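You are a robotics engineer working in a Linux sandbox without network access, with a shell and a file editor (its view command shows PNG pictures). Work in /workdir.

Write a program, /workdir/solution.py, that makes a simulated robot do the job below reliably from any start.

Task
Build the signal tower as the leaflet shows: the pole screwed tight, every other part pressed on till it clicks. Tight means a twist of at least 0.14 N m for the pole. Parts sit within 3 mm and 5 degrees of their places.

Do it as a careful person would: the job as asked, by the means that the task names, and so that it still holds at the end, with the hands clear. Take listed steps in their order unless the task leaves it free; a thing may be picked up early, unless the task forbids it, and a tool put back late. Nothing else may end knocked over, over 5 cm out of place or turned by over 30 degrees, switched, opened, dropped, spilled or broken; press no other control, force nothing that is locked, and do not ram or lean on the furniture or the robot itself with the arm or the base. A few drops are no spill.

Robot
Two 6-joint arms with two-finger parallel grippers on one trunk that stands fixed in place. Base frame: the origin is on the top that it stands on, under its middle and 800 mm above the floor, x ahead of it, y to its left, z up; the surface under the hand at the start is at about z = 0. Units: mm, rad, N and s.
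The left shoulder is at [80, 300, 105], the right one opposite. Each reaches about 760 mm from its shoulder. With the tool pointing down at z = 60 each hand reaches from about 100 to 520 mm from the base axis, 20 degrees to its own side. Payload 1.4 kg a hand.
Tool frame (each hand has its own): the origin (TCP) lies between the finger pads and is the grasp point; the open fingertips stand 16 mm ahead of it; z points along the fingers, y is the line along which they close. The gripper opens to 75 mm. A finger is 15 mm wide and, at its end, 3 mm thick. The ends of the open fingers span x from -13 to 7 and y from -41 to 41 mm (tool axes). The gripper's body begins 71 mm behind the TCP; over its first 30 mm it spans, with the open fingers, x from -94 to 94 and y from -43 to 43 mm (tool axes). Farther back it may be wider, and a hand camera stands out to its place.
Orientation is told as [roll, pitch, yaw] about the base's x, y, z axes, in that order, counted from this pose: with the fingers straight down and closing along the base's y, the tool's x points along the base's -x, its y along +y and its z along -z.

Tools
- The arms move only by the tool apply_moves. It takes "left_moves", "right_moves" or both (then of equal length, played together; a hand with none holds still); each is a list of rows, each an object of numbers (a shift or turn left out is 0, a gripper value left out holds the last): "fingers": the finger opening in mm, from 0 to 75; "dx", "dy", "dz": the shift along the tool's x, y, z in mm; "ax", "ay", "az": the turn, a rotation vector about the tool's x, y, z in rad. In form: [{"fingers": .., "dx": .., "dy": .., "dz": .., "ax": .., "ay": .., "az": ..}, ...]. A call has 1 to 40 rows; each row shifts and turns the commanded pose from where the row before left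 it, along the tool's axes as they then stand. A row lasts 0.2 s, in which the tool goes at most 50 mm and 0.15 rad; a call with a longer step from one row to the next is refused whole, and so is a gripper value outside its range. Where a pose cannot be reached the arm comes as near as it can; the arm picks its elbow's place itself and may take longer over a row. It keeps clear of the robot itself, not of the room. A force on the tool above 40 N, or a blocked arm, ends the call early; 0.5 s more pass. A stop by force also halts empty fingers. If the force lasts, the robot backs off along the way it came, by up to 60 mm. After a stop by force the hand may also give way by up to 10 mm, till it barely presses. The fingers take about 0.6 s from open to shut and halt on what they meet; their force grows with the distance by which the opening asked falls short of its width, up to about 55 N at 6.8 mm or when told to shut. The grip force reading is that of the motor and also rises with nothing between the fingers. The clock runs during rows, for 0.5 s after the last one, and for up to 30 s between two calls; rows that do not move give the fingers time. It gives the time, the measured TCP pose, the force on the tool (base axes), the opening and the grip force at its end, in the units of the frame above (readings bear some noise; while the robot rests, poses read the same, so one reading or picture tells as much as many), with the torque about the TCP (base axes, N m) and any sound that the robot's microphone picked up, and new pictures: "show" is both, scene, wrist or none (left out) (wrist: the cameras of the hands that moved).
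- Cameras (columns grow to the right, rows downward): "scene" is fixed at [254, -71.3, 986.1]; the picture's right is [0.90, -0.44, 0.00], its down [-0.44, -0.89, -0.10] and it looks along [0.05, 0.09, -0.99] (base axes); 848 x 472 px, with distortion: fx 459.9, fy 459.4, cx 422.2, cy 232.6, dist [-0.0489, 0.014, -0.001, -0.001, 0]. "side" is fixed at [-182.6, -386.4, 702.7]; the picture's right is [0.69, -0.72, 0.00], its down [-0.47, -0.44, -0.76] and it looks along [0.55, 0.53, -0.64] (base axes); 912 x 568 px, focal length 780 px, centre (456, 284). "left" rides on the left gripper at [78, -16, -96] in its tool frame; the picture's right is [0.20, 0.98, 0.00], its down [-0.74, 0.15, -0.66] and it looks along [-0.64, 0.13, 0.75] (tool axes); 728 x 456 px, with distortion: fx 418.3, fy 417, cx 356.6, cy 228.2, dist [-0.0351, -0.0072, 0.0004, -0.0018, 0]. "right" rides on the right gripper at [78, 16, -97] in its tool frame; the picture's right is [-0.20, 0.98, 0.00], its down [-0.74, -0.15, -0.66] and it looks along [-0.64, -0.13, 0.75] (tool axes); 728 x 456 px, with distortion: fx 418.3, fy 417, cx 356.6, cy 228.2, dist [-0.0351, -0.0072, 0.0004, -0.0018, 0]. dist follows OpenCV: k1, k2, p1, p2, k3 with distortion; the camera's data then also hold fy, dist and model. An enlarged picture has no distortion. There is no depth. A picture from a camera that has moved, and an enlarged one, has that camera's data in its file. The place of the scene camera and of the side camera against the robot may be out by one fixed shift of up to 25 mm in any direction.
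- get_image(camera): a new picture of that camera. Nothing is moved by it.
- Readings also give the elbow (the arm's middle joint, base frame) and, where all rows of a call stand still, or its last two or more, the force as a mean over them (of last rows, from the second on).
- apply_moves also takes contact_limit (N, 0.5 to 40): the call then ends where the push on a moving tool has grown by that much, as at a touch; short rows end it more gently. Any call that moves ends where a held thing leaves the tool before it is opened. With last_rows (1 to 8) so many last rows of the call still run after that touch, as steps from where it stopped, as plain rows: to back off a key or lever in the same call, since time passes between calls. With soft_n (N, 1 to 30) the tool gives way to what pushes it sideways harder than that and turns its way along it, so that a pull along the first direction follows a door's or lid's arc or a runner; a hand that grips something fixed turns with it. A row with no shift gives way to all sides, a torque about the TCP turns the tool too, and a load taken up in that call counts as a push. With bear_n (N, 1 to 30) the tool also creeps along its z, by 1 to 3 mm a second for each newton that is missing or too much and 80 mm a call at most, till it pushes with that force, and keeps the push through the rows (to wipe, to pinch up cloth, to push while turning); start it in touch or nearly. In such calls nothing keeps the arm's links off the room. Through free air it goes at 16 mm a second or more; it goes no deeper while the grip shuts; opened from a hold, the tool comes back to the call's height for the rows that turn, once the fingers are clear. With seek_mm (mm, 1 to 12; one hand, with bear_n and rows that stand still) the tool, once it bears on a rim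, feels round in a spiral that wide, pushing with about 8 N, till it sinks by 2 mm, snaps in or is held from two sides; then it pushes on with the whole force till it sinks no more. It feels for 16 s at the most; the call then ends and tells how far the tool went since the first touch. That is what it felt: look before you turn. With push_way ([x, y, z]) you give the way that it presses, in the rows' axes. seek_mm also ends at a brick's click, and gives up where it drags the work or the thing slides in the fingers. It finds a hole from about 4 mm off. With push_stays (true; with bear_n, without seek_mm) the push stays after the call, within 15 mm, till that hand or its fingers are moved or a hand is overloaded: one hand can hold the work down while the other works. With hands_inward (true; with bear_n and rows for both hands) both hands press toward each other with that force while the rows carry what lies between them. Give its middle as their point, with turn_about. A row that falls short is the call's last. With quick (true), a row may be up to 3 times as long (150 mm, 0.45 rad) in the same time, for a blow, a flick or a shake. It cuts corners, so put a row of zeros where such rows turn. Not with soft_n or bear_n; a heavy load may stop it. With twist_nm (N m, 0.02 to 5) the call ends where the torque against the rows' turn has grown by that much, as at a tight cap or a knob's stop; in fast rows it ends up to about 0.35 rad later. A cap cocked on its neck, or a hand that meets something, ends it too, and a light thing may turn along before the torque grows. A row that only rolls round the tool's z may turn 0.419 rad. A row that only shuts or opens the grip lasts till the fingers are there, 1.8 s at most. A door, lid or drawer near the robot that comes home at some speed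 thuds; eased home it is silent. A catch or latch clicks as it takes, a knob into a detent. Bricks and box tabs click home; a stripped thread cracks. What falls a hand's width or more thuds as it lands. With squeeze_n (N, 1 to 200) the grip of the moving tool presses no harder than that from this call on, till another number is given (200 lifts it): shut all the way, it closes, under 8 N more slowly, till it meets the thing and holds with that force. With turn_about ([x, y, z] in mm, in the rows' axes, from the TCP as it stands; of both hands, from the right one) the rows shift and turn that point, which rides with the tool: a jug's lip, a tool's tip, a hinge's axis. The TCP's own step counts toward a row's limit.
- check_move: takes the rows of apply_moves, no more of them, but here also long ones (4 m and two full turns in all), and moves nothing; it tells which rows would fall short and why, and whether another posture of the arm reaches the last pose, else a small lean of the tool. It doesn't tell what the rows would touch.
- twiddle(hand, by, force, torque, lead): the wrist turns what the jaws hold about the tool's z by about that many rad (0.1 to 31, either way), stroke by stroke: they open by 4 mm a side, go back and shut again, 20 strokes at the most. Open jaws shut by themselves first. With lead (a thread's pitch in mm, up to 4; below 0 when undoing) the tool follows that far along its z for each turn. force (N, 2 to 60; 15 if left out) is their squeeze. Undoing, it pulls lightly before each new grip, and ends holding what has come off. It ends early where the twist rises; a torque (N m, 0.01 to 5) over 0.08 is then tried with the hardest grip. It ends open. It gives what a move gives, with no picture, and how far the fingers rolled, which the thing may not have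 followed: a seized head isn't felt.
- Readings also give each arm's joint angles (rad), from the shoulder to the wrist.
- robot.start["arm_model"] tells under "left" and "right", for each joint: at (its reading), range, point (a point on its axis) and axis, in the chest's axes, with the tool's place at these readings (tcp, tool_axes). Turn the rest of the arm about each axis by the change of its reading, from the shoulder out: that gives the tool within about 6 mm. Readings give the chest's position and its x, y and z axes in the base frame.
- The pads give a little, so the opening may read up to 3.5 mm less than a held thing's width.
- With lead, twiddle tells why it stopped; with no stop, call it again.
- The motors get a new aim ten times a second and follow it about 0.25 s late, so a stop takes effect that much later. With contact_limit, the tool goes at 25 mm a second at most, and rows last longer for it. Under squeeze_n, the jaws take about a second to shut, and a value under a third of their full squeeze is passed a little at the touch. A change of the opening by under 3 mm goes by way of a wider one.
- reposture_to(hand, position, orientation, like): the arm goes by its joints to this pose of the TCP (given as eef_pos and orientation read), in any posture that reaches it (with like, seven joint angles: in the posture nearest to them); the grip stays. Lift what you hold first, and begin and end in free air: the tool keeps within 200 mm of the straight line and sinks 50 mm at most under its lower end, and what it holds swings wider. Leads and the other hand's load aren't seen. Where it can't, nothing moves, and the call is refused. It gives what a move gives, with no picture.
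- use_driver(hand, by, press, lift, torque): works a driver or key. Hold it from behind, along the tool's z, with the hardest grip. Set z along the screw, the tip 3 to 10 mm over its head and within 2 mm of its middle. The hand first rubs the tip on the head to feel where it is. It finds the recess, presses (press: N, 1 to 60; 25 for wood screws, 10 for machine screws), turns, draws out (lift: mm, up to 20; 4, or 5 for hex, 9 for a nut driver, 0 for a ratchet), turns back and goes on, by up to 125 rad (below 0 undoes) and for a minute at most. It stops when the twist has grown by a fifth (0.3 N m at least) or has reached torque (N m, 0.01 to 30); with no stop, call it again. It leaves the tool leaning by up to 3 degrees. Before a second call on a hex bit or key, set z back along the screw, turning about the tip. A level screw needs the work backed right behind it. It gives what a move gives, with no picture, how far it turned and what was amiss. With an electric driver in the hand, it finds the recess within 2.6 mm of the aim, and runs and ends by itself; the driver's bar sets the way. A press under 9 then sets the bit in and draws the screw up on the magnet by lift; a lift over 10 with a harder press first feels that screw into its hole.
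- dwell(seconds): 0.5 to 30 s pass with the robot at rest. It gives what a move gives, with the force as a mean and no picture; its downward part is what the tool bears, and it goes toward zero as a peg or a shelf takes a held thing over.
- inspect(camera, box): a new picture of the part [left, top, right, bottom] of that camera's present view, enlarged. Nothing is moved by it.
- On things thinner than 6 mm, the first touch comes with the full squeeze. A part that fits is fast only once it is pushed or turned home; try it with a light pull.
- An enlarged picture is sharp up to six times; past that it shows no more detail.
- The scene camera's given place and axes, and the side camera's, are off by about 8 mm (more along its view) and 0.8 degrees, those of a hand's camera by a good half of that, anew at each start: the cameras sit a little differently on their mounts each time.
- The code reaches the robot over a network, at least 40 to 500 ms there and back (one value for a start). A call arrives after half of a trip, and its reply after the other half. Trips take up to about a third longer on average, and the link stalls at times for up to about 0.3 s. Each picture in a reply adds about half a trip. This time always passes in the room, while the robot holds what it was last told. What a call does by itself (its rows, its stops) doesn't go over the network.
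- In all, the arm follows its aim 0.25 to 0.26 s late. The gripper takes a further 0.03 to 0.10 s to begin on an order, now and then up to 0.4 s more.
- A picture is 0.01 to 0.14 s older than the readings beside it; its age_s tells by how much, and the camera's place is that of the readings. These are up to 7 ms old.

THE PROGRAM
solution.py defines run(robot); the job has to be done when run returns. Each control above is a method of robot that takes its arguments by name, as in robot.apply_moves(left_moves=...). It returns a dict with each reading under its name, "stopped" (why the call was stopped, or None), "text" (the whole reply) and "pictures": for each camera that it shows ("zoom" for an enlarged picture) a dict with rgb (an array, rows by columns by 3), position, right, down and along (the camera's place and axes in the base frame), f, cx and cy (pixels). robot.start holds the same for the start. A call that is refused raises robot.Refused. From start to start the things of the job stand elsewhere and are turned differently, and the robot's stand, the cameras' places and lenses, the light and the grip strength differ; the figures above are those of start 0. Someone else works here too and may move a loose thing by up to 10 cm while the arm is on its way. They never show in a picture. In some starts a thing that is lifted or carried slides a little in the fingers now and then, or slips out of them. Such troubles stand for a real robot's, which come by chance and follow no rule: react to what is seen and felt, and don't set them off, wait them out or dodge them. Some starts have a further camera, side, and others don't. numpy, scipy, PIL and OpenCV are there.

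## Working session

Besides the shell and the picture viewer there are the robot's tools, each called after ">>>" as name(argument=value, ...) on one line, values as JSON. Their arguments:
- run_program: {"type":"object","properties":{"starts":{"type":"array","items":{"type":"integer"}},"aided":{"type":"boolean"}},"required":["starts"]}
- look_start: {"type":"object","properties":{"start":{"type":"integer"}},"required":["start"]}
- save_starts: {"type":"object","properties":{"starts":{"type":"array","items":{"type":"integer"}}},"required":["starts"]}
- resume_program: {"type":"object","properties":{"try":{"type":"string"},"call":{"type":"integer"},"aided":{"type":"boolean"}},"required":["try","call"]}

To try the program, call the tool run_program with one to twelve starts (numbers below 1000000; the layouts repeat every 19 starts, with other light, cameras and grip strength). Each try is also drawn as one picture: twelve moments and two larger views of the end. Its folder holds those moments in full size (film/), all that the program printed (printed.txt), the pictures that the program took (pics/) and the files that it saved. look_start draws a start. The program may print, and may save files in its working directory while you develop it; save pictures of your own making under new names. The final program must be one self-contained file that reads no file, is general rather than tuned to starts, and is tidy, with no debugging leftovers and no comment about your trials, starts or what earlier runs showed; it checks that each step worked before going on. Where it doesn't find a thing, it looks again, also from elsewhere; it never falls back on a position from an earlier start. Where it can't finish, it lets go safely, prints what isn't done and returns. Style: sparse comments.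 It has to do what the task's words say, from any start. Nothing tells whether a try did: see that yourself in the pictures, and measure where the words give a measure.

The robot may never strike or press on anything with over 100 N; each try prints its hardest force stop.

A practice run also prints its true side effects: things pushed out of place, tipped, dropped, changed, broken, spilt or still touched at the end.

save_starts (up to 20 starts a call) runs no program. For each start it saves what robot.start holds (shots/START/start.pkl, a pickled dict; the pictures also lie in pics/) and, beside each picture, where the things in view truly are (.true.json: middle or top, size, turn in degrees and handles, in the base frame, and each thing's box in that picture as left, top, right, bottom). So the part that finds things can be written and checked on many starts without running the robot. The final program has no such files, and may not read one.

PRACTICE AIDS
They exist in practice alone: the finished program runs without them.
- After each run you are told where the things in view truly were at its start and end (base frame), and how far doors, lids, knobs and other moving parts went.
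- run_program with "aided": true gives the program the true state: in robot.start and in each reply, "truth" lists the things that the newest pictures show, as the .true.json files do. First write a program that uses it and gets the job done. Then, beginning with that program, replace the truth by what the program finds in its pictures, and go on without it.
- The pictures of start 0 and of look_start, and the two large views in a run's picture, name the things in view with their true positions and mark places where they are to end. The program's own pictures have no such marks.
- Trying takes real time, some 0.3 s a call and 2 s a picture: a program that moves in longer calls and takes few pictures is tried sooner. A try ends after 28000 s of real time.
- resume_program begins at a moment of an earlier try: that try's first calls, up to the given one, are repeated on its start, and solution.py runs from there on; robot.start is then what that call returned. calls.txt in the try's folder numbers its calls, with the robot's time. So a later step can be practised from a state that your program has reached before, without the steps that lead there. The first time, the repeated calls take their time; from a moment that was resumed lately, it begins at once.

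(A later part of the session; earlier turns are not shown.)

>>> run_program(starts=[0], aided=true)

```text
start 0: the program ran to its end; ended at 865 s after 456 calls; force stops 0; side effects: none; picture: runs/018_start0/film.png
truly, at the start (base frame, mm): tower foot middle [422.0, 96.0, 17.0], turned 156.0 degrees; pole middle [354.0, 350.0, 31.0], turned 30.0 degrees; terminal unit middle [384.0, 261.0, 31.0], turned 152.0 degrees; green plug-in lamp middle [511.0, 297.0, 16.0], turned -23.0 degrees; green lens middle [264.0, -108.0, 36.0], turned -26.0 degrees; yellow plug-in lamp middle [208.0, 257.0, 16.0], turned 136.0 degrees; yellow lens middle [288.0, -199.0, 36.0], turned 37.0 degrees; red plug-in lamp middle [300.0, 199.0, 28.0], turned -123.0 degrees; red lens middle [400.0, -50.0, 24.0], turned 45.0 degrees; top cover middle [252.0, 327.0, 21.0], turned -19.0 degrees; clear spacer middle [390.0, -295.0, 16.0], turned -90.0 degrees; clear spacer middle [390.0, -295.0, 9.0], turned -90.0 degrees; white diode module middle [390.0, -351.0, 25.0], turned -90.0 degrees; resistor module middle [363.0, -323.0, 10.0], turned 0.0 degrees; lamp board middle [360.0, 266.0, 12.0], turned -90.0 degrees; power lead middle [355.0, -250.0, 10.0]
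truly, at the end (base frame, mm): tower foot middle [425.0, 98.0, 17.0], turned 150.0 degrees; pole middle [425.0, 98.0, 54.0], turned -14.0 degrees; terminal unit middle [425.0, 98.0, 92.0], turned 134.0 degrees; green plug-in lamp middle [425.0, 98.0, 118.0], turned -43.0 degrees; green lens middle [425.0, 98.0, 130.0], turned 9.0 degrees; yellow plug-in lamp middle [425.0, 98.0, 160.0], turned 116.0 degrees; yellow lens middle [425.0, 98.0, 172.0], turned 67.0 degrees; red plug-in lamp middle [425.0, 98.0, 203.0], turned -141.0 degrees; red lens middle [425.0, 98.0, 214.0], turned 57.0 degrees; top cover middle [425.0, 98.0, 241.0], turned -16.0 degrees; fan switch module middle [251.0, 590.0, 16.0], turned -90.0 degrees; speed knob middle [251.0, 534.0, 25.0], turned to -0.0 degrees (shut 0.0, open 180.0); speed control module middle [251.0, 534.0, 10.0], turned -90.0 degrees; battery block middle [279.0, 632.0, 16.0], turned -90.0 degrees; three-stud link middle [307.0, 590.0, 16.0], turned -90.0 degrees; three-stud link middle [279.0, 506.0, 16.0], turned 0.0 degrees
truly, parts that move: fan turns from 0 (shut) to 360 (open) degrees: -0 at the start, -0 to -0 on the way, -0 at the end; speed knob turns from 0 (shut) to 180 (open) degrees: -0 at the start, -0 to -0 on the way, -0 at the end; fan switch slides from 0 (shut) to 6 (open) mm: 0 at the start, 0 to 0 on the way, 0 at the end; slide switch slides from 0 (shut) to 6 (open) mm: 0 at the start, 0 to 0 on the way, 0 at the end
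The tower is built.
```

```bash
cd /workdir; ls; wc -l src/*; cat runs/018_start0/trace.txt | head -300
```

```text
__pycache__
an21.py
an22.py
an23.py
an24.py
an25.py
an26.py
an27.py
an28.py
an29.py
cal.pkl
cal0.pkl
data.py
fits.pkl
hand.pkl
lib.py
mk.sh
old
pics
runs
shifts.pkl
shots
show.py
solution.py
src
start0
tools.py
tops.pkl
v
  114 src/a_geometry.py
  124 src/b_shapes.py
  300 src/c_vision.py
  154 src/d_arm.py
  177 src/e_world.py
  185 src/f_plan.py
  349 src/g_build.py
   92 src/xdev.py
 1495 total
  #1 4s l park<survey [ 67.2 623.9 230.2] lag [  4  -7   7 -12  -4   4] F [0.7, 0.8, 0.4] Mz 0.02 op 75.2 0.0  
  #3 8s r park<survey [  68.1 -624.6  232.1] lag [ -5  -9  15 -14   4   4] F [0.8, -1.0, 1.4] Mz 0.01 op 74.9 0.1  
  survey view 0 37s foot [428.1  95.5   0. ] leaflet [535.  66.   0.] gain (1+0j)
     foot 0.90 [428  95] 0 | pole 0.65 [366 343] 1 | terminal unit 0.74 [396 260] 1 | green lamp 0.76 [518 288] 5 | green lens 0.87 [ 272 -101] 1 | yellow lamp 0.87 [223 256] 1 | yellow lens 0.92 [ 293 -191] 1 | red lamp 0.81 [312 201] 1 | red lens 0.81 [405 -46] 0 | top cover 0.92 [267 327] 1
  #12 46s l tour<calibrate [277.  234.5 152.1] lag [ -1   1   5  12 -14  -6] F [-0.5, 0.3, 0.1] Mz -0.01 op 75.2 0.1  
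    view 1 refind foot [ -4.1   0.8 -14. ] turned 2.9 share 0.87 like 0.89
  #15 50s l tour<calibrate [391.2 213.1 130.5] lag [ -4  11 -14  12  13  -9] F [-1.9, -1.9, -1.0] Mz 0.02 op 75.2 0.1  
    view 3 refind foot [-8.7 -3.4 -9.9] turned 2.2 share 0.82 like 0.87
  #18 54s l tour<calibrate [336.4 133.1 147.9] lag [ -4 -15  13 -10   5   3] F [1.0, -0.6, 0.2] Mz -0.05 op 75.2 0.1  
    view 5 refind foot [ 1.1 -3.7 -1.2] turned 1.7 share 0.88 like 0.94
  #21 59s l tour<calibrate [304.3  71.4 126.9] lag [-4 15 -3 12 13 -7] F [-0.3, 0.4, 0.0] Mz 0.01 op 75.2 0.1  
    view 7 refind foot [-3.8 -7.1  1.7] turned 1.0 share 0.88 like 0.95
  #24 62s l tour<calibrate [308.2 165.2 110. ] lag [ 10 -14  12  -1 -15 -12] F [-0.4, -1.7, 0.3] Mz -0.01 op 75.2 0.1  
    view 9 refind foot [-2.5 -0.4 -0.3] turned 1.4 share 0.86 like 0.92
  #27 66s l tour<calibrate [377.6 224.9 112.3] lag [ 11   7   9  -4 -12 -14] F [0.0, -0.5, 1.6] Mz 0.03 op 75.2 0.0  
    view 11 refind foot [-5.2  0.6 -9.8] turned 2.7 share 0.86 like 0.87
  #30 73s l tour<calibrate [226.9  44.5 148.5] lag [-1 -1 -5  0  3 -2] F [-0.2, 0.1, 0.2] Mz -0.02 op 75.2 0.0  
    view 13 refind foot [ 7.7 -2.7 10.1] turned 1.7 share 0.86 like 0.85
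  #33 80s l park<tour [ 67.5 622.3 229.1] lag [  4   6 -10  -1  -4  -4] F [0.1, -1.1, -1.4] Mz 0.0 op 75.2 0.0  
  #35 86s r tour<calibrate [ 387.2 -118.6  137.5] lag [ 2 13 -9 -1 11  0] F [-2.0, 0.4, -0.6] Mz -0.02 op 74.9 0.1  
    view 15 refind foot [-8.1 -0.5  6.3] turned 1.1 share 0.73 like 0.81
  #38 90s r tour<calibrate [340.3  17.  130.6] lag [  1 -17  16 -17  -9  -4] F [2.2, 0.8, 0.6] Mz 0.01 op 74.9 0.1  
    view 17 refind foot [-9.   1.7  7.1] turned 1.2 share 0.83 like 0.90
  #41 95s r tour<calibrate [325.2 -82.5 148.9] lag [ -2  -9  10 -13   8 -13] F [1.4, 0.0, 0.3] Mz -0.02 op 74.9 0.1  
    view 19 refind foot [-9.4 -1.3  7.5] turned 1.1 share 0.82 like 0.87
  #44 98s r tour<calibrate [236.1  12.2 144.4] lag [  5 -10  11 -13 -11  -9] F [1.4, 0.7, 0.3] Mz 0.05 op 74.9 0.0  
    view 21 refind foot [-12.8   4.4   6.2] turned 1.7 share 0.85 like 0.87
  #47 103s r tour<calibrate [433.   49.  114.5] lag [-2 12 -7  2 10  3] F [-3.7, -0.4, -0.5] Mz -0.04 op 74.9 0.1  
    view 23 refind foot [-6.6  1.  10.5] turned 1.3 share 0.90 like 0.93
  #50 108s r tour<calibrate [347.2 115.8  91. ] lag [ -2  22 -24  13  -5   5] F [-0.5, -1.3, 0.2] Mz 0.02 op 74.9 0.1  
    view 25 refind foot [-11.6   4.1   4.9] turned 1.3 share 0.78 like 0.84
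  #53 114s r tour<calibrate [ 357.3 -102.3  143.9] lag [-5 -6  7 -8  7  9] F [0.8, 0.6, 0.3] Mz -0.03 op 74.9 0.1  
    view 27 refind foot [-6.2  0.9  9.5] turned 1.6 share 0.77 like 0.82
  #56 122s r park<survey [  66.8 -623.8  230.6] lag [  0   9 -12   9  -3 -13] F [0.2, 1.0, -0.7] Mz 0.01 op 74.9 0.1  
  survey view 29 5s foot [428.1  95.5   0. ] leaflet [535.  66.   0.] gain (1+0j)
     pole 0.65 [366 343] 1 | terminal unit 0.74 [396 260] 1 | green lamp 0.76 [518 288] 5 | green lens 0.87 [ 272 -101] 1 | yellow lamp 0.87 [223 256] 1 | yellow lens 0.92 [ 293 -191] 1 | red lens 0.81 [405 -46] 0 | top cover 0.92 [267 327] 1 | foot 0.90 [428  95] 0 | red lamp 0.78 [358 246] 3
  calibrated 2.1s foot [421.1  95.5   0. ] truth (array([422.,  96.,  17.]), 0) n 14 rms [0.9 0.7 0.6] 0.45
     left [ 1.  -0.  -0.1  0.7 -2.1  0.3] [ 1.9  1.1 -2. ] [-0.   0.5 -0.3] 0.99
     right [ 0.   0.3  0.2  0.1 -0.5  1.2] [ 0.4 -1.7  8.3] [-0.2  0.1 -0.1] 0.985
  survey view 30 4s foot [421.1  95.5   0. ] leaflet [535.  66.   0.] gain (1+0j)
     pole 0.65 [359 343] 1 | terminal unit 0.74 [389 261] 1 | green lamp 0.76 [511 289] 5 | green lens 0.87 [ 265 -100] 1 | yellow lamp 0.87 [216 256] 1 | yellow lens 0.92 [ 286 -191] 1 | red lens 0.81 [398 -46] 0 | top cover 0.92 [260 327] 1 | red lamp 0.78 [351 246] 3 | foot 0.90 [421  95] 0
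  #72 146s l inspect<locate [333.5 358.  109.8] lag [-4  3 16  0 -8  6] F [0.0, 0.3, 1.2] Mz -0.02 op 75.2 0.1  
    view 31 search pole 5.0s [(0.82, 1), (0.81, 1), (0.59, 38), (0.51, 44), (0.5, 177)]
  inspect pole (array([351.3, 350.5,  33.1]), 1, array([-7.8,  7.5, -4. ])) truth (array([354., 350.,  31.]), 0)
  plan pole 0.9s left slant -20.0 [ 9.6  0.  31.3] q [ 10.  -0. 126.  34.   0.  -1.] pick [0.] mount [0.] None
  #74 155s l pick<fetch [332.  346.6  88.6] lag [ -1  -4  13 -10   3  -8] F [0.3, -0.3, 0.6] Mz -0.03 op 39.9 0.1  
    view 32 refind pole [-0.   0.1 -0.3] turned 0.2 share 0.93 like 0.76
  #76 157s l pick<fetch [340.3 349.2  57. ] lag [-7 10  8 -6  9 -6] F [-0.5, -0.1, 0.9] Mz 0.04 op 39.9 0.0  
  #77 159s l pick<fetch [348.4 349.9  32.9] lag [-5  7  9 -9  7 -1] F [-0.5, 1.0, 0.1] Mz 0.02 op 39.9 0.0  
  #78 160s l pick<fetch [349.9 350.6  34.6] lag [ -4 -11  -8   0   5  -2] F [-0.8, 0.4, -1.1] Mz 0.01 op 39.9 0.0  
  #79 162s l pick<fetch [350.4 351.1  35.1] lag [ -2 -11  -6   0   0  -3] F [-1.0, -0.6, -0.2] Mz -0.03 op 23.8 54.7  
  #80 163s l pick<fetch [350.5 351.1  35.2] lag [ -2 -10  -7   1   0  -3] F [0.1, 0.4, 0.8] Mz -0.02 op 23.8 54.7  
  #81 165s l pick<fetch [347.3 349.9  63.1] lag [ -2  -8 -19   8  -6  -2] F [-0.5, -0.1, -0.4] Mz 0.02 op 23.8 54.9  
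    view 33 hold [-1.   1.4  1.5] slant -20.1 -> -20.1 y 0.6
  #83 170s l sight_tower<mount [418.1  96.5  90.9] lag [ -3   8   6 -12   8   5] F [-0.5, 0.2, -0.3] Mz -0.02 op 23.8 55.1  
    view 34 hold [ 0.5 -0.2 -0.8] slant -20.1 -> -21.0 y 0.4
    view 35 refind foot [0.9 0.  1.2] turned 0.2 share 0.89 like 0.70
  #86 173s l mount<add [418.8  97.9  80.8] lag [ 2  7 -3 -3  6  5] F [0.0, -0.4, -0.2] Mz -0.01 op 23.8 55.0  
  #87 174s l mount<add [416.9  97.   70.3] lag [ -1  14   7 -19   1   4] F [-1.0, 0.6, 3.2] Mz -0.03 op 23.8 55.0  
  #88 175s l mount<add [420.1  97.7  70.4] lag [  0   7  -8 -19   5   1] F [-2.3, 1.2, -0.6] Mz -0.03 op 23.8 55.1  
  #89 176s l mount<add [419.4  95.8  68.7] lag [ -3 -10   6  -7   5   5] F [1.6, 0.1, 0.2] Mz 0.03 op 23.8 54.7  
  #90 178s l mount<add [420.5  97.7  68.8] lag [  0  -8 -17   9   3   4] F [-1.5, 1.1, -1.9] Mz -0.01 op 23.8 55.2  
  #91 179s l mount<add [419.7  95.7  64.4] lag [ -3  13  16 -18   2   5] F [0.8, -0.6, 6.0] Mz 0.01 op 23.8 54.5  
  #92 180s l press<mount [420.2  96.8  64.4] lag [-2 19 15  5  1  0] F [0.6, -0.4, 5.2] Mz 0.03 op 23.8 54.9  
  #93 181s l mount<add [420.3  96.7  65. ] lag [ 0  1  1 -1  0  0] F [1.0, -1.1, 0.5] Mz -0.01 op 23.8 55.0  
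  #94 182s l let_go<mount [420.2  96.6  65. ] lag [ 0  1  1 -1  1  2] F [0.6, -0.2, 0.5] Mz 0.01 op 39.6 0.0  
  #95 184s l back_off<let_go [403.7 106.8 114.6] lag [  0 -19  -6   4  -1  -2] F [-0.5, -0.1, -0.7] Mz 0.02 op 39.6 0.0  
  strokes left 180.0 deg, lean 10.0
  #96 187s l sight_tower<screw [367.7  83.1 121. ] lag [ -7  16 -14  11   6  12] F [-0.9, 1.7, -1.1] Mz -0.03 op 39.6 0.1  
    view 36 refind foot [ 0.4 -0.9  0.2] turned 0.4 share 0.70 like 0.92
  #98 189s l screw<persist [412.9 101.  119. ] lag [  3  14 -17   9  -6  -6] F [-1.9, 1.9, -1.7] Mz 0.07 op 39.6 0.0  
  #99 192s l screw<persist [420.4  94.6  65.2] lag [  0  13   9 -11  -2  -1] F [0.3, -0.7, 0.7] Mz 0.01 op 39.6 0.1  
  #100 193s l screw<persist [422.1  95.1  65.4] lag [  3  12 -12  -4  -2  -6] F [-0.8, 0.3, -0.8] Mz 0.05 op 39.6 0.2  
  #101 196s l screw<persist [421.9  91.8  64.2] lag [ 3 -1  0  5  4  9] F [-1.2, 0.3, -0.8] Mz -0.05 op 39.6 0.0  
  #102 198s l screw<persist [422.1  94.7  64.2] lag [ 3 -7  2  7  7 12] F [0.0, -0.4, -0.3] Mz -0.01 op 39.6 0.2  
  #103 199s l screw<persist [420.5  95.7  64.1] lag [ 3 -6  0  0  4  5] F [0.7, -1.3, -0.3] Mz 0.0 op 24.1 32.3  
  #104 201s l screw<persist [420.5  95.7  64.1] lag [ 3 -6  0  0  4  5] F [0.9, -0.7, -0.3] Mz 0.0 op 24.1 32.7  
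  #105 207s l screw<persist [422.1  94.8  62.7] lag [ -1  17  10   3   2 -11] F [-0.4, 0.9, 3.8] Mz 0.03 op 24.1 32.2  
  #106 208s l screw<persist [422.2  94.9  63.1] lag [-1  0  2 -2  2  1] F [-0.1, 0.5, 0.8] Mz -0.03 op 24.1 32.5  
  #107 210s l screw<persist [422.3  95.1  63.1] lag [-2  0  2 -2  2  0] F [-0.1, -0.7, 0.1] Mz 0.04 op 39.8 0.1  
  #108 215s l screw<persist [420.7  92.5  63.9] lag [ 3 -2  1 -2  4  6] F [-0.9, 0.4, -0.4] Mz 0.02 op 39.8 0.1  
  #109 216s l screw<persist [423.3  93.5  64.1] lag [  4 -11   8  -3   7  10] F [0.1, -0.4, 0.4] Mz 0.01 op 39.8 0.1  
  #110 218s l screw<persist [420.9  93.7  64. ] lag [ -1 -11  12   3   5   6] F [1.0, -0.1, 0.5] Mz -0.03 op 39.8 0.0  
  #111 218s l screw<persist [422.9  93.2  63.4] lag [  3 -11   8  -3   3   3] F [-0.5, 0.7, 0.6] Mz -0.02 op 39.8 0.1  
  #112 220s l screw<persist [421.8  93.6  63.6] lag [ 3 -9 -9 11 -2  3] F [0.0, -0.2, -0.5] Mz 0.02 op 39.8 0.0  
  #113 222s l screw<persist [419.9  94.5  64.2] lag [ 3 -8 -8  1  0  2] F [-1.1, 0.0, 0.3] Mz -0.03 op 24.1 32.9  
  #114 223s l screw<persist [419.9  94.5  64.2] lag [  3 -10  -5  -2   0   1] F [-0.5, 0.5, 0.0] Mz 0.02 op 24.1 32.9  
  #115 229s l screw<persist [422.1  95.7  62.4] lag [  0  14  12   0  -3 -13] F [-1.6, 0.0, 2.0] Mz 0.03 op 24.1 32.6  
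  #116 230s l screw<persist [422.3  95.9  62.8] lag [-1  0  2 -2  0 -1] F [-1.6, 1.2, 0.1] Mz -0.02 op 24.1 33.3  
  #117 232s l screw<persist [422.3  95.8  62.8] lag [ 0  2 -1  1  0  0] F [-0.4, 0.4, 0.2] Mz -0.01 op 40.1 0.0  
  #118 238s l screw<persist [421.1  92.3  65.3] lag [  3  -6  13 -11   4   7] F [-1.0, 0.6, -1.1] Mz -0.02 op 40.1 0.1  
  #119 239s l screw<persist [422.2  93.4  65.4] lag [  5 -16  25 -19   8  10] F [0.3, -0.7, 0.6] Mz 0.02 op 40.1 0.0  
  #120 240s l screw<persist [422.   92.6  65.4] lag [  2 -16  25 -19   8   4] F [0.1, -1.3, -1.0] Mz -0.02 op 40.1 0.0  
  #121 241s l screw<persist [422.9  93.4  64.7] lag [  4 -16  21 -14   4  -5] F [0.7, -0.7, 0.0] Mz 0.01 op 40.1 0.1  
  #122 243s l screw<persist [420.6  95.6  62.5] lag [  2 -13   8 -13   6   1] F [-0.3, -1.0, 0.5] Mz 0.0 op 24.0 32.1  
  #123 244s l screw<persist [420.6  95.6  62.5] lag [  2 -13   8 -13   6   1] F [-0.7, -1.1, -0.9] Mz 0.0 op 24.0 32.7  
  #124 250s l screw<persist [422.   95.5  61. ] lag [-1  9 16 -4 -1 -7] F [-3.2, 1.9, 0.3] Mz 0.02 op 24.0 32.6  
  #125 251s l screw<persist [422.3  95.6  61.3] lag [ 0 -1  2 -1 -2 -2] F [-2.6, 1.4, -0.3] Mz 0.0 op 24.0 33.0  
  #126 253s l screw<persist [422.3  95.4  61.5] lag [ 1  1  1  1 -2 -3] F [-1.2, 0.2, 0.1] Mz 0.0 op 39.9 0.1  
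  #127 259s l screw<persist [422.   90.7  64.8] lag [  4 -11  17  -9   8  10] F [-0.4, 0.4, -0.1] Mz 0.01 op 39.9 0.0  
  #128 260s l screw<persist [423.5  92.6  64.5] lag [  5 -22  30 -19  10   6] F [0.6, -0.7, 0.0] Mz 0.03 op 39.9 0.1  
  #129 261s l screw<persist [423.5  92.2  64.5] lag [  1 -21  28 -16   6   0] F [0.8, -1.0, 0.9] Mz 0.03 op 39.9 0.0  
  #130 262s l screw<persist [423.7  92.9  64.2] lag [  4 -20  26 -14   3   2] F [1.4, -1.0, 0.5] Mz -0.03 op 39.9 0.2  
  #131 263s l screw<persist [423.5  92.4  64.2] lag [  2 -20  27 -15   3   3] F [0.7, -1.0, -0.2] Mz -0.03 op 39.9 0.1  
  #132 265s l screw<persist [420.   94.   64.2] lag [  2 -19  25 -29   3   2] F [0.9, -0.2, 0.5] Mz -0.03 op 24.0 32.4  
  #133 266s l screw<persist [420.   94.   64.2] lag [  2 -19  25 -29   3   2] F [1.3, 0.1, -0.3] Mz -0.03 op 24.0 32.5  
  #134 272s l screw<persist [422.5  95.6  62.3] lag [  0   4  28 -14  -5 -10] F [-2.0, 0.0, 1.1] Mz 0.01 op 24.0 32.4  
  #135 273s l screw<persist [422.3  95.6  62.7] lag [ 1  1  0 -1 -2 -1] F [-3.1, 1.8, -0.4] Mz 0.0 op 24.0 32.6  
  #136 275s l screw<persist [424.   94.3  65.7] lag [ 0  0 14 -7  2 -1] F [-1.5, 1.6, -0.4] Mz -0.02 op 39.9 0.0  
  #137 281s l screw<persist [424.4  89.5  64.2] lag [  4 -16  22  -4   8   3] F [0.3, 0.8, 0.1] Mz -0.04 op 39.9 0.1  
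  #138 282s l screw<persist [423.6  92.2  63. ] lag [  5 -21  24 -11  10   4] F [-0.3, 0.5, 0.8] Mz 0.0 op 39.9 0.2  
  #139 283s l screw<persist [423.5  92.3  63.1] lag [  2 -21  23  -9   9  -3] F [0.9, -0.4, 0.2] Mz 0.01 op 39.9 0.1  
  #140 284s l screw<persist [423.5  92.3  63.1] lag [  3 -21  23  -8   8   2] F [0.7, -0.3, 0.7] Mz -0.01 op 39.9 0.1  
  #141 285s l screw<persist [423.5  92.3  63.1] lag [  3 -21  23  -8   8   2] F [1.4, 0.0, -0.4] Mz -0.03 op 39.9 0.0  
  #142 287s l screw<persist [420.5  94.5  63.1] lag [  2 -22  25 -25   6   2] F [1.0, -0.3, 0.0] Mz -0.03 op 23.8 32.5  
  #143 288s l screw<persist [420.5  94.5  63.1] lag [  2 -22  25 -25   6   2] F [0.4, -0.3, 0.7] Mz -0.02 op 23.8 32.4  
  #144 294s l screw<persist [422.7  95.9  61.4] lag [  0   2  28 -14  -7 -12] F [-2.8, 1.0, 0.5] Mz -0.02 op 23.8 32.4  
  #145 296s l screw<persist [422.2  95.8  61.9] lag [ 2 -2  6 -7 -2 -1] F [-3.9, 2.7, 0.1] Mz -0.02 op 23.8 32.4  
  #146 298s l screw<persist [423.   96.2  61.8] lag [-1  0  2 -2 -1 -1] F [0.2, -0.4, 0.6] Mz 0.0 op 39.9 0.1  
  #147 303s l screw<persist [423.4  90.2  65.3] lag [  3 -19  33 -18   9  10] F [-1.1, -0.2, -0.5] Mz -0.02 op 39.9 0.0  
  #148 304s l screw<persist [424.6  92.1  65.3] lag [  4 -28  43 -25  10  12] F [0.1, -0.3, 0.1] Mz -0.02 op 39.9 0.1  
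  #149 305s l screw<persist [424.5  91.3  65.2] lag [  0 -28  44 -26   9   5] F [1.7, -1.4, 0.3] Mz -0.02 op 39.9 0.1  
  #150 306s l screw<persist [425.3  91.9  65.3] lag [  2 -30  47 -27   8  -1] F [1.6, -0.4, 0.6] Mz 0.02 op 39.9 0.0  
  #151 307s l screw<persist [424.7  90.9  65.1] lag [  1 -29  44 -24   8   3] F [0.8, -0.1, 0.7] Mz 0.01 op 39.9 0.0  
  #152 309s l screw<persist [420.1  94.2  64.2] lag [ -1 -26  36 -39   8   4] F [-0.4, -0.3, 0.1] Mz -0.04 op 23.6 32.8  
  #153 311s l screw<persist [420.1  94.2  64.2] lag [ -1 -26  36 -39   8   4] F [0.0, -0.5, -0.6] Mz 0.0 op 23.6 32.5  
  #154 317s l screw<persist [422.6  95.6  62.5] lag [  0  -5  43 -24  -7 -35] F [-2.3, 1.0, 0.6] Mz 0.19 op 23.6 31.9  
  #155 318s l screw<persist [422.6  96.   63.3] lag [-1 -3  8 -9  0 -2] F [-3.2, 2.8, 0.5] Mz 0.0 op 23.6 32.5  
  #156 320s l screw<persist [424.7  95.   65.5] lag [ -1  -7  23 -14   0  -2] F [-0.3, 1.8, -0.4] Mz 0.0 op 39.8 0.1  
  #157 326s l screw<persist [425.1  89.1  63.5] lag [  4 -28  39 -15   8  12] F [1.2, 0.0, 0.2] Mz 0.0 op 39.8 0.0  
< truncated lines 171-206 >
...-0.2, 0.0, -1.7] Mz 0.0 op 49.1 54.6  
  #198 394s l mount<add [424.3  99.  108.7] lag [  0 -11   2 -14   5   4] F [1.1, -0.9, 0.6] Mz 0.02 op 49.1 54.7  
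  #199 396s l mount<add [422.3  97.9  97.6] lag [ -2   0  19 -27   2   3] F [0.9, 1.2, 3.3] Mz -0.14 op 49.1 55.1  ['heard: snap']
  #200 397s l mount<add [422.5  98.3  97.8] lag [-2  0  1 -1  2  0] F [1.0, 0.8, 0.3] Mz -0.04 op 49.1 54.4  
  #201 399s l let_go<mount [422.5  98.4  97.7] lag [-2  0  0  0  2  0] F [0.9, -0.4, -0.2] Mz 0.02 op 65.0 0.0  
  #202 401s l back_off<let_go [406.3 109.  147.4] lag [  0 -14 -13   6  -1  -3] F [0.1, 0.2, -1.1] Mz 0.03 op 65.0 0.1  
  #203 406s l park<survey [ 68.3 622.4 230.6] lag [ 4 -6  7 -8 -2  6] F [-0.1, 1.3, 1.7] Mz -0.01 op 65.0 0.0  
  survey view 43 3s foot [426.4  96.9   0. ] leaflet [535.  66.   0.] gain (1.025+0.019j)
     green lamp 0.76 [507 292] 5 | green lens 0.87 [ 261 -111] 1 | yellow lamp 0.87 [205 254] 1 | yellow lens 0.92 [ 285 -203] 1 | red lens 0.81 [397 -53] 0 | top cover 0.92 [249 327] 1 | red lamp 0.78 [344 245] 3 | foot 0.92 [421  94] 0
  #212 417s l inspect<locate [475.5 289.   92.5] lag [  0  16 -16   6   5  -3] F [-1.6, -0.4, -1.1] Mz 0.03 op 75.0 0.0  
    view 44 search green lamp 2.3s [(0.89, 1), (0.89, 1), (0.69, 45), (0.62, 178), (0.62, 178)]
  inspect green lamp (array([508. , 298. ,  18.5]), 1, array([ 1. ,  5.6, -3.7])) truth (array([511., 297.,  16.]), 0)
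  plan green lamp 0.5s left slant -20.0 [ 8.2  0.  27.6] q [-0. 31. 86. 42. -2. -8.] pick [0.] mount [0.5] None
  #214 422s l pick<fetch [487.5 298.3  89.6] lag [  7  14   3  -1  -9 -11] F [0.2, 0.3, 1.3] Mz 0.0 op 32.3 0.0  
    view 45 refind green lamp [ 0.6  1.9 -0.7] turned 0.2 share 0.94 like 0.83
  #216 424s l pick<fetch [496.6 301.2  53.9] lag [  6  23 -11   9  -8  -7] F [-1.8, 0.3, -0.1] Mz 0.01 op 32.3 0.0  
  #217 425s l pick<fetch [497.7 300.8  54.5] lag [  1  11 -13   9  -3  -1] F [-1.5, 0.7, -0.1] Mz -0.02 op 32.3 0.2  
  #218 426s l pick<fetch [505.8 299.6  31. ] lag [-2 16  3 -3  3  4] F [-0.4, 0.2, 1.1] Mz -0.07 op 32.3 0.1  
  #219 427s l pick<fetch [505.3 301.2  31. ] lag [ 1  9 -9  0 -5 -5] F [-2.3, -0.7, -0.7] Mz 0.0 op 32.3 0.1  
  #220 428s l pick<fetch [507.6 299.5  31.7] lag [ -3  -5  15 -10   1  -1] F [1.2, 0.7, 0.6] Mz 0.02 op 32.3 0.0  
  #221 429s l pick<fetch [505.1 300.8  28.9] lag [ 1 -5  5 -4  0 -3] F [0.8, 0.0, -0.1] Mz 0.0 op 32.3 0.1  
  #222 431s l pick<fetch [505.  300.6  28.8] lag [ 1 -5  4 -3 -1 -3] F [-1.1, -0.7, 0.1] Mz 0.02 op 15.9 55.0  
  #223 432s l pick<fetch [505.  300.6  28.8] lag [ 1 -5  4 -3 -1 -3] F [0.6, -0.8, 0.6] Mz 0.03 op 15.9 54.8  
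  #224 434s l pick<fetch [506.4 299.5  58.1] lag [ -2 -20  -6   3   3   2] F [-0.2, -0.8, -0.7] Mz 0.03 op 15.9 55.1  
    view 46 hold [-1.6  0.6  1.5] slant -19.7 -> -21.3 y 0.3
  #226 438s l sight_tower<mount [422.   98.  152.1] lag [ -1 -19  13  -9  10   6] F [1.7, -0.9, 1.8] Mz -0.03 op 15.9 55.3  
    view 47 hold [ 0.3  0.7 -0.2] slant -21.3 -> -21.6 y 0.9
    view 48 refind terminal unit [-2.4  1.6  3.2] turned 0.1 share 0.94 like 0.82
  #229 440s l mount<add [419.5 100.2 146.2] lag [ -3 -19  10  -6   7   7] F [2.7, -1.0, 0.5] Mz -0.01 op 15.9 55.4  
  #230 441s l mount<add [418.9 100.4 138.6] lag [ -1 -16  11  -8   2   3] F [1.5, -0.7, 0.7] Mz -0.02 op 15.9 55.0  
  #231 442s l mount<add [418.2 100.9 139.4] lag [ -2 -12  -9   2   5   3] F [-0.5, -0.3, -2.0] Mz -0.01 op 15.9 55.2  
  #232 443s l mount<add [418.7 100.3 140.6] lag [ -3 -11  -8  -8   8   5] F [0.6, -0.4, -0.6] Mz -0.03 op 15.9 55.3  
  #233 445s l mount<add [419.  100.4 131.8] lag [ -2  -9  20 -16   7   4] F [2.8, -0.6, 4.4] Mz 0.04 op 15.9 54.9  ['heard: snap']
  #234 446s l mount<add [419.  100.3 131.9] lag [0 0 1 0 0 0] F [1.5, -0.5, 0.5] Mz 0.04 op 15.9 55.3  
  #235 448s l let_go<mount [419.1 100.5 131.8] lag [0 0 0 0 0 0] F [0.7, -0.1, 0.9] Mz 0.01 op 31.7 0.1  
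  #236 450s l back_off<let_go [401.9 111.3 181.1] lag [  1 -13 -15  11  -2  -4] F [0.2, -0.1, -0.8] Mz -0.02 op 31.7 0.1  
  #237 455s l park<survey [ 68.6 622.8 229. ] lag [  6 -12   8 -10  -3   5] F [0.1, 1.0, 1.7] Mz 0.0 op 31.7 0.1  
  survey view 49 4s foot [424.1  98.5   0. ] leaflet [535.  66.   0.] gain (1.027+0.024j)
     green lens 0.87 [ 264 -107] 1 | yellow lamp 0.87 [205 258] 1 | yellow lens 0.92 [ 288 -200] 1 | red lens 0.81 [399 -48] 0 | top cover 0.92 [249 332] 1 | red lamp 0.78 [345 250] 3 | foot 0.91 [422  99] 0
  #246 469s r inspect<locate [ 243.  -126.   103.4] lag [  3   9  11 -10  -3  -3] F [-0.1, -0.5, 1.1] Mz 0.03 op 74.9 0.0  
    view 50 search green lens 5.7s [(0.85, 1), (0.85, 1), (0.65, 180), (0.65, 180), (0.42, 89)]
  inspect green lens (array([ 262.8, -109.3,   35.6]), 1, array([-1.2, -2. ,  5.3])) truth (array([ 264., -108.,   36.]), 0)
  plan green lens 0.8s left slant -20.0 [ 7.9  0.  26.6] q [-63.  34.  80.  46.  -1.  -1.] pick [0.] mount [0.] None
  #248 481s r park<pick [  64.  -623.7  222. ] lag [  2  -6 -10   0   0   4] F [-0.2, 0.9, -0.6] Mz 0.0 op 74.9 0.0  
  #250 488s l pick<fetch [251.7 -86.7  91.5] lag [  0  15 -19  -1   5  -5] F [-0.4, 2.3, 0.1] Mz 0.0 op 63.5 0.1  
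    view 51 refind green lens [ 3.  -3.6  2.9] turned 2.0 share 0.57 like 0.53
  #252 490s l pick<fetch [ 264.7 -105.3   67.1] lag [  1  14 -16   2  -3  -2] F [-1.3, 1.9, -0.6] Mz -0.03 op 63.5 0.0  
  #253 492s l pick<fetch [ 263.  -106.1   67.4] lag [-4  9 -6  8  7  8] F [0.6, 0.7, -1.0] Mz -0.03 op 63.5 0.0  
  #254 492s l pick<fetch [ 264.1 -105.    67. ] lag [ 0 -3 16 -7  5  6] F [0.0, -1.6, -0.4] Mz 0.0 op 63.5 0.1  
  #255 494s l pick<fetch [ 262.5 -105.8   66.8] lag [-2 -2 14 -6  3  4] F [0.9, -0.2, 0.6] Mz -0.01 op 63.5 0.1  
  #256 495s l pick<fetch [ 265.  -111.6   42.5] lag [ 0 17  1 -1  5  5] F [0.8, 0.0, 1.4] Mz -0.01 op 63.5 0.0  
  #257 497s l pick<fetch [ 265.9 -111.1   41.4] lag [-1 14  2 -2  2  4] F [-0.4, 0.8, 1.6] Mz 0.0 op 49.5 54.9  
  #258 498s l pick<fetch [ 265.9 -111.1   41.4] lag [-1 14  2 -2  2  4] F [-0.6, 0.7, 1.2] Mz 0.02 op 49.5 54.7  
  #259 500s l pick<fetch [ 265.  -110.    68.8] lag [ -2  -9 -27  15  -3   2] F [-0.3, 0.1, -1.7] Mz 0.0 op 49.5 55.3  
    view 52 hold [ 2.   0.1 -6. ] slant -20.1 -> -17.8 y -0.4
  #261 505s l sight_tower<mount [400.2 112.4 189.1] lag [  0 -21  16 -14   3   3] F [1.1, -1.1, 1.3] Mz 0.02 op 49.5 55.4  
    view 53 hold [0.  0.5 0.1] slant -17.8 -> -17.8 y 0.0
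    view 54 refind terminal unit [0.9 1.5 1.5] turned 0.3 share 0.88 like 0.35
  #264 508s l mount<add [427.7 100.4 167. ] lag [ 0  8 -9 -8  8  5] F [-1.4, 0.4, -0.4] Mz -0.01 op 49.5 55.3  
  #265 510s l mount<add [425.9  99.3 153. ] lag [ -5 -13  -3   0   7   5] F [1.0, -1.3, 1.0] Mz 0.01 op 49.5 54.9  
  #266 511s l mount<add [425.3 100.3 155.2] lag [ -3 -15 -13   4   7   5] F [-0.5, 0.2, -1.1] Mz 0.0 op 49.5 54.4  
  #267 512s l mount<add [428.   98.2 157.2] lag [ -5 -15  -2  -4   9   7] F [0.6, 0.3, -0.9] Mz 0.0 op 49.5 55.2  
  #268 513s l mount<add [424.7 100.8 153.8] lag [ -5 -11  -2  10   7   6] F [-0.8, 0.3, 0.0] Mz 0.03 op 49.5 55.1  
  #269 515s l mount<add [424.6  99.8 135. ] lag [ -3   5  21 -22   4   7] F [0.5, -1.0, 5.6] Mz 0.0 op 49.5 54.8  
  #270 516s l press<mount [424.3  98.5 129.2] lag [ 1 25  3 11  8  2] F [0.4, -1.1, 3.2] Mz 0.04 op 49.5 55.3  ['heard: snap']
  #271 517s l mount<add [424.4  98.5 129.7] lag [-1  0  1 -1  2 -1] F [-0.4, 0.2, -0.5] Mz 0.03 op 49.5 55.2  
  #272 519s l let_go<mount [424.4  98.5 129.7] lag [-1  0  1 -1  2 -1] F [0.2, 0.0, 0.2] Mz -0.02 op 64.2 0.0  
  #273 521s l back_off<let_go [410.3 108.2 179.9] lag [  2 -18  -8   4  -1  -4] F [-0.6, 0.6, -1.2] Mz 0.02 op 64.2 0.0  
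  #274 526s l park<survey [ 69.7 623.3 230.1] lag [10 -9  7 -5 -4  3] F [0.1, 0.7, 0.9] Mz -0.02 op 64.2 0.0  
  survey view 55 5s foot [425. 100.   0.] leaflet [535.  66.   0.] gain (1.028+0.022j)
     yellow lamp 0.87 [205 257] 1 | yellow lens 0.92 [ 286 -202] 1 | red lens 0.81 [398 -50] 0 | top cover 0.92 [249 331] 1 | red lamp 0.78 [344 248] 3 | foot 0.72 [426  99] 0
  #283 541s l inspect<locate [204.2 280.1  94. ] lag [-5 -2  7  4 -5 -8] F [0.2, -0.2, -0.1] Mz 0.0 op 74.9 0.1  
    view 56 search yellow lamp 3.7s [(0.9, 0), (0.9, 0), (0.71, 43), (0.7, 43), (0.62, 178)]
  inspect yellow lamp (array([204.9, 256.3,  18.3]), 0, array([ 0.1, -0.3, -3.4])) truth (array([208., 257.,  16.]), 0)
  plan yellow lamp 0.8s right slant -40.0 [15.4  0.  23.4] q [76. 45. 71. 25. -5. -6.] pick [0.3] mount [0.6] None
  #285 552s l park<pick [ 68.6 617.6 228.1] lag [  1   6  -8 -14   9  14] F [1.1, -1.4, -1.2] Mz 0.01 op 74.9 0.1  
  #288 563s r pick<fetch [190.  221.2  79.4] lag [-1 10  7 -7 -5 -3] F [0.0, 0.0, 0.1] Mz 0.0 op 32.6 0.1  
    view 57 refind yellow lamp [2.7 0.8 1.6] turned 1.3 share 0.96 like 0.81
  #290 565s r pick<fetch [200.7 237.3  51.7] lag [ -5  12 -12 -13  -2   8] F [-0.5, -2.0, -0.4] Mz 0.01 op 32.6 0.2  
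  #291 567s r pick<fetch [206.1 252.9  34.1] lag [ -5  13  -9 -17   6   5] F [-1.0, -2.1, -1.0] Mz -0.02 op 32.6 0.0  
  #292 568s r pick<fetch [205.9 253.6  32.4] lag [-1 12  5 -3  1 -2] F [0.1, 1.0, 0.7] Mz 0.02 op 32.6 0.0  
  #293 570s r pick<fetch [206.1 253.5  32.3] lag [ 0 12  5 -3  1 -3] F [-0.7, -0.6, 0.4] Mz -0.02 op 15.7 55.5  
  #294 571s r pick<fetch [206.1 253.4  32.1] lag [ 0 11  7 -6  0 -2] F [-0.5, -1.9, 1.2] Mz -0.01 op 15.7 54.8  
  #295 573s r pick<fetch [206.3 252.8  57.5] lag [ -1 -16 -17  13   2  -3] F [0.3, 0.2, -1.6] Mz 0.02 op 15.7 54.5  
    view 58 hold [0.2 0.4 0.2] slant -40.1 -> -40.8 y 0.4
  #297 578s r sight_tower<mount [423.5  96.8 191.9] lag [  0 -16   6  -9   5   7] F [1.6, 1.9, 1.2] Mz -0.01 op 15.6 55.8  
    view 59 hold [-0.2 -0.   0.6] slant -40.8 -> -40.7 y 0.4
    view 60 refind green lens [ 0.9 -3.3  1.9] turned 0.1 share 0.93 like 0.52
  #300 580s r mount<add [423.6  92.  188.1] lag [ -4 -10  -5  -3   9   8] F [2.6, 1.3, 1.2] Mz -0.03 op 15.6 54.6  
  #301 581s r mount<add [422.6  93.8 181. ] lag [  1 -15  11 -11   1   4] F [1.3, 2.5, 1.4] Mz -0.02 op 15.6 55.0  
  #302 582s r mount<add [424.4  93.4 183.2] lag [ -1 -17   3 -13  -7  -2] F [-0.3, 0.6, -0.3] Mz -0.02 op 15.6 55.0  
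  #303 583s r mount<add [422.9  94.3 179.8] lag [  0 -16   7  -7   0   2] F [1.8, 2.2, 0.7] Mz 0.01 op 15.6 54.5  
  #304 584s r mount<add [423.8  93.1 181.1] lag [ -3 -16 -12   5   1   0] F [0.1, 0.3, -1.4] Mz 0.01 op 15.6 54.7  
  #305 586s r mount<add [423.6  94.  173.5] lag [  2 -13  21 -14  -5   0] F [1.5, 0.4, 2.0] Mz 0.03 op 15.6 55.4  ['heard: snap']
  #306 587s r mount<add [423.8  93.9 173.4] lag [0 0 0 0 0 0] F [1.1, -0.4, 2.1] Mz 0.03 op 15.6 54.8  
  #307 588s r let_go<mount [423.8  93.8 173.4] lag [ 1  0 -1  0  0  0] F [0.5, 0.9, 0.2] Mz -0.01 op 31.6 0.1  
  #308 590s r back_off<let_go [400.1  65.6 209.2] lag [ -6  -8 -11  20   8   8] F [0.5, 0.7, 0.8] Mz -0.01 op 31.6 0.0  
  #309 597s r park<survey [  65.3 -624.4  227.3] lag [-1 -6  6 -7 -3 -4] F [-0.2, -0.8, 0.1] Mz 0.03 op 31.6 0.0  
  survey view 61 5s foot [425.9  96.6   0. ] leaflet [535.  66.   0.] gain (1.028+0.022j)
     yellow lens 0.92 [ 287 -202] 1 | red lens 0.81 [399 -51] 0 | top cover 0.92 [249 330] 1 | red lamp 0.78 [344 248] 3 | foot 0.74 [426  98] 0
  #318 611s r inspect<locate [ 268.2 -230.1   99. ] lag [  2   3   8 -10  10  -4] F [0.8, -1.5, 0.7] Mz 0.0 op 74.7 0.1  
    view 62 search yellow lens 5.7s [(0.94, 0), (0.94, 0), (0.78, 180), (0.77, 180), (0.54, 91)]
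  inspect yellow lens (array([ 285.3, -199.7,   35.5]), 0, array([-1.3,  2.6,  5.2])) truth (array([ 288., -199.,   36.]), 0)
  plan yellow lens 0.6s left slant -30.0 [11.5  0.  24.9] q [-66.  47.  61.  43.   3.   6.] pick [0.] mount [0.] None
  #320 622s r park<pick [  66.5 -620.2  223.2] lag [ -2   8 -17  -4  -6   7] F [-0.5, 1.0, -2.2] Mz 0.0 op 74.7 0.1  
  #322 631s l pick<fetch [ 270.3 -175.3   96.6] lag [  1   3  31 -24   2   0] F [-0.1, 1.1, 0.4] Mz 0.0 op 64.1 0.0  
    view 63 refind yellow lens [ 6.3 -3.1  4.4] turned 3.2 share 0.59 like 0.53
  #324 633s l pick<fetch [ 286.8 -191.6   68.3] lag [ 4  9 -1  0 -7 -4] F [-1.1, 2.4, -0.7] Mz 0.02 op 64.1 0.0  
  #325 634s l pick<fetch [ 285.6 -192.2   68.6] lag [  0  -4  25 -20  -3   6] F [-0.5, 1.4, -0.6] Mz -0.01 op 64.1 0.2  
  #326 635s l pick<fetch [ 286.9 -192.6   68.1] lag [  3  -7  24 -15  -3   5] F [0.5, -1.3, 0.5] Mz -0.01 op 64.1 0.1  
  #327 636s l pick<fetch [ 285.9 -191.9   66.3] lag [ 0 -6 12 -9 -2  3] F [0.3, -0.8, 1.2] Mz -0.01 op 64.1 0.1  
  #328 638s l pick<fetch [ 291.8 -202.6   47. ] lag [  4  16 -11  -8  -4  -1] F [-0.2, 3.3, 0.5] Mz 0.06 op 64.1 0.0  
  #329 639s l pick<fetch [ 290.1 -200.9   43.2] lag [ 2  8 11 -4 -3  1] F [0.9, 0.8, -0.9] Mz 0.02 op 64.1 0.0  
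  #330 640s l pick<fetch [ 291.2 -201.8   42.5] lag [ 4 -4  3 -2  0 -1] F [0.2, -1.9, -0.1] Mz -0.01 op 64.1 0.1  
  #331 642s l pick<fetch [ 291.3 -201.3   42.9] lag [ 4 -4  6 -6 -1  1] F [0.0, -0.9, 0.7] Mz 0.02 op 49.1 55.1  
  #332 643s l pick<fetch [ 291.3 -201.3   42.9] lag [ 4 -4  6 -6 -1  1] F [-0.1, 0.1, -0.5] Mz 0.0 op 49.1 54.7  
  #333 645s l pick<fetch [ 290.8 -201.2   74.3] lag [ 3  7 -1 -2 -6 -1] F [-0.5, 3.0, -1.9] Mz -0.01 op 49.1 55.3  
    view 64 hold [ 1.2  0.  -5. ] slant -30.0 -> -30.0 y -0.1
  #335 650s l sight_tower<mount [400.4 110.1 212.8] lag [  5 -10   3  -5  -6  -3] F [1.6, -0.8, 1.2] Mz 0.02 op 49.1 55.0  
    view 65 hold [ 1.7  0.3 -3.3] slant -30.0 -> -26.5 y 0.2
    view 66 refind green lens [0.8 3.4 1. ] turned 0.2 share 0.75 like 0.63
  #338 654s l mount<add [429.8  97.9 207.5] lag [ 4  8 -9  6 -1 -3] F [-1.7, 0.9, -2.3] Mz 0.02 op 49.1 55.0  
  #339 655s l mount<add [429.2  97.2 193.7] lag [ -1 -21  10 -13   7   4] F [1.1, -1.3, 0.7] Mz 0.0 op 49.1 54.8  
  #340 656s l mount<add [429.8  98.  196.3] lag [  3 -16  -9 -11   5  -3] F [0.2, -1.0, 0.3] Mz 0.0 op 49.1 55.0  
  #341 657s l mount<add [429.8  97.6 196.9] lag [ -2 -13  -4  -6   7   4] F [0.3, 0.8, -0.6] Mz 0.0 op 49.1 55.1  
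  #342 658s l mount<add [429.6  98.  198.8] lag [  0 -13  -3  -3   6   4] F [1.3, -0.5, -0.6] Mz -0.02 op 49.1 55.1  
  #343 661s l mount<add [426.7  98.3 170.2] lag [  0  -7  19 -26   8   0] F [0.6, -1.0, 2.5] Mz 0.01 op 49.1 54.1  ['heard: snap']
  #344 662s l mount<add [426.1  97.2 170.5] lag [ 3  0  2 -1  0 -1] F [-0.5, 0.0, 0.7] Mz -0.01 op 49.1 54.9  
  #345 664s l let_go<mount [426.2  97.4 170.4] lag [ 2  0  1 -1  0  0] F [-0.3, 0.1, -0.6] Mz 0.0 op 64.0 0.0  
  #346 665s l back_off<let_go [406.1 110.1 218.4] lag [  3 -15 -10   7  -3  -5] F [-0.7, 0.2, -1.6] Mz 0.01 op 64.0 0.0  
  #347 671s l park<survey [ 68.2 621.5 230.8] lag [ 5 -3  6 -9 -2  8] F [1.1, 0.9, 1.1] Mz -0.01 op 64.0 0.0  
  survey view 67 4s foot [426.8 100.    0. ] leaflet [535.  66.   0.] gain (1.026+0.02j)
     red lens 0.81 [397 -49] 0 | top cover 0.92 [249 332] 1 | red lamp 0.78 [344 250] 3 | foot 0.80 [421  99] 0
  #356 683s l inspect<locate [316.2 251.6  95.4] lag [ -4   5  14 -10   7   2] F [0.3, 0.8, 0.4] Mz 0.0 op 75.0 0.1  
    view 68 search red lamp 3.0s [(0.84, 1), (0.83, 0), (0.7, 50), (0.67, 49), (0.6, 43)]
```

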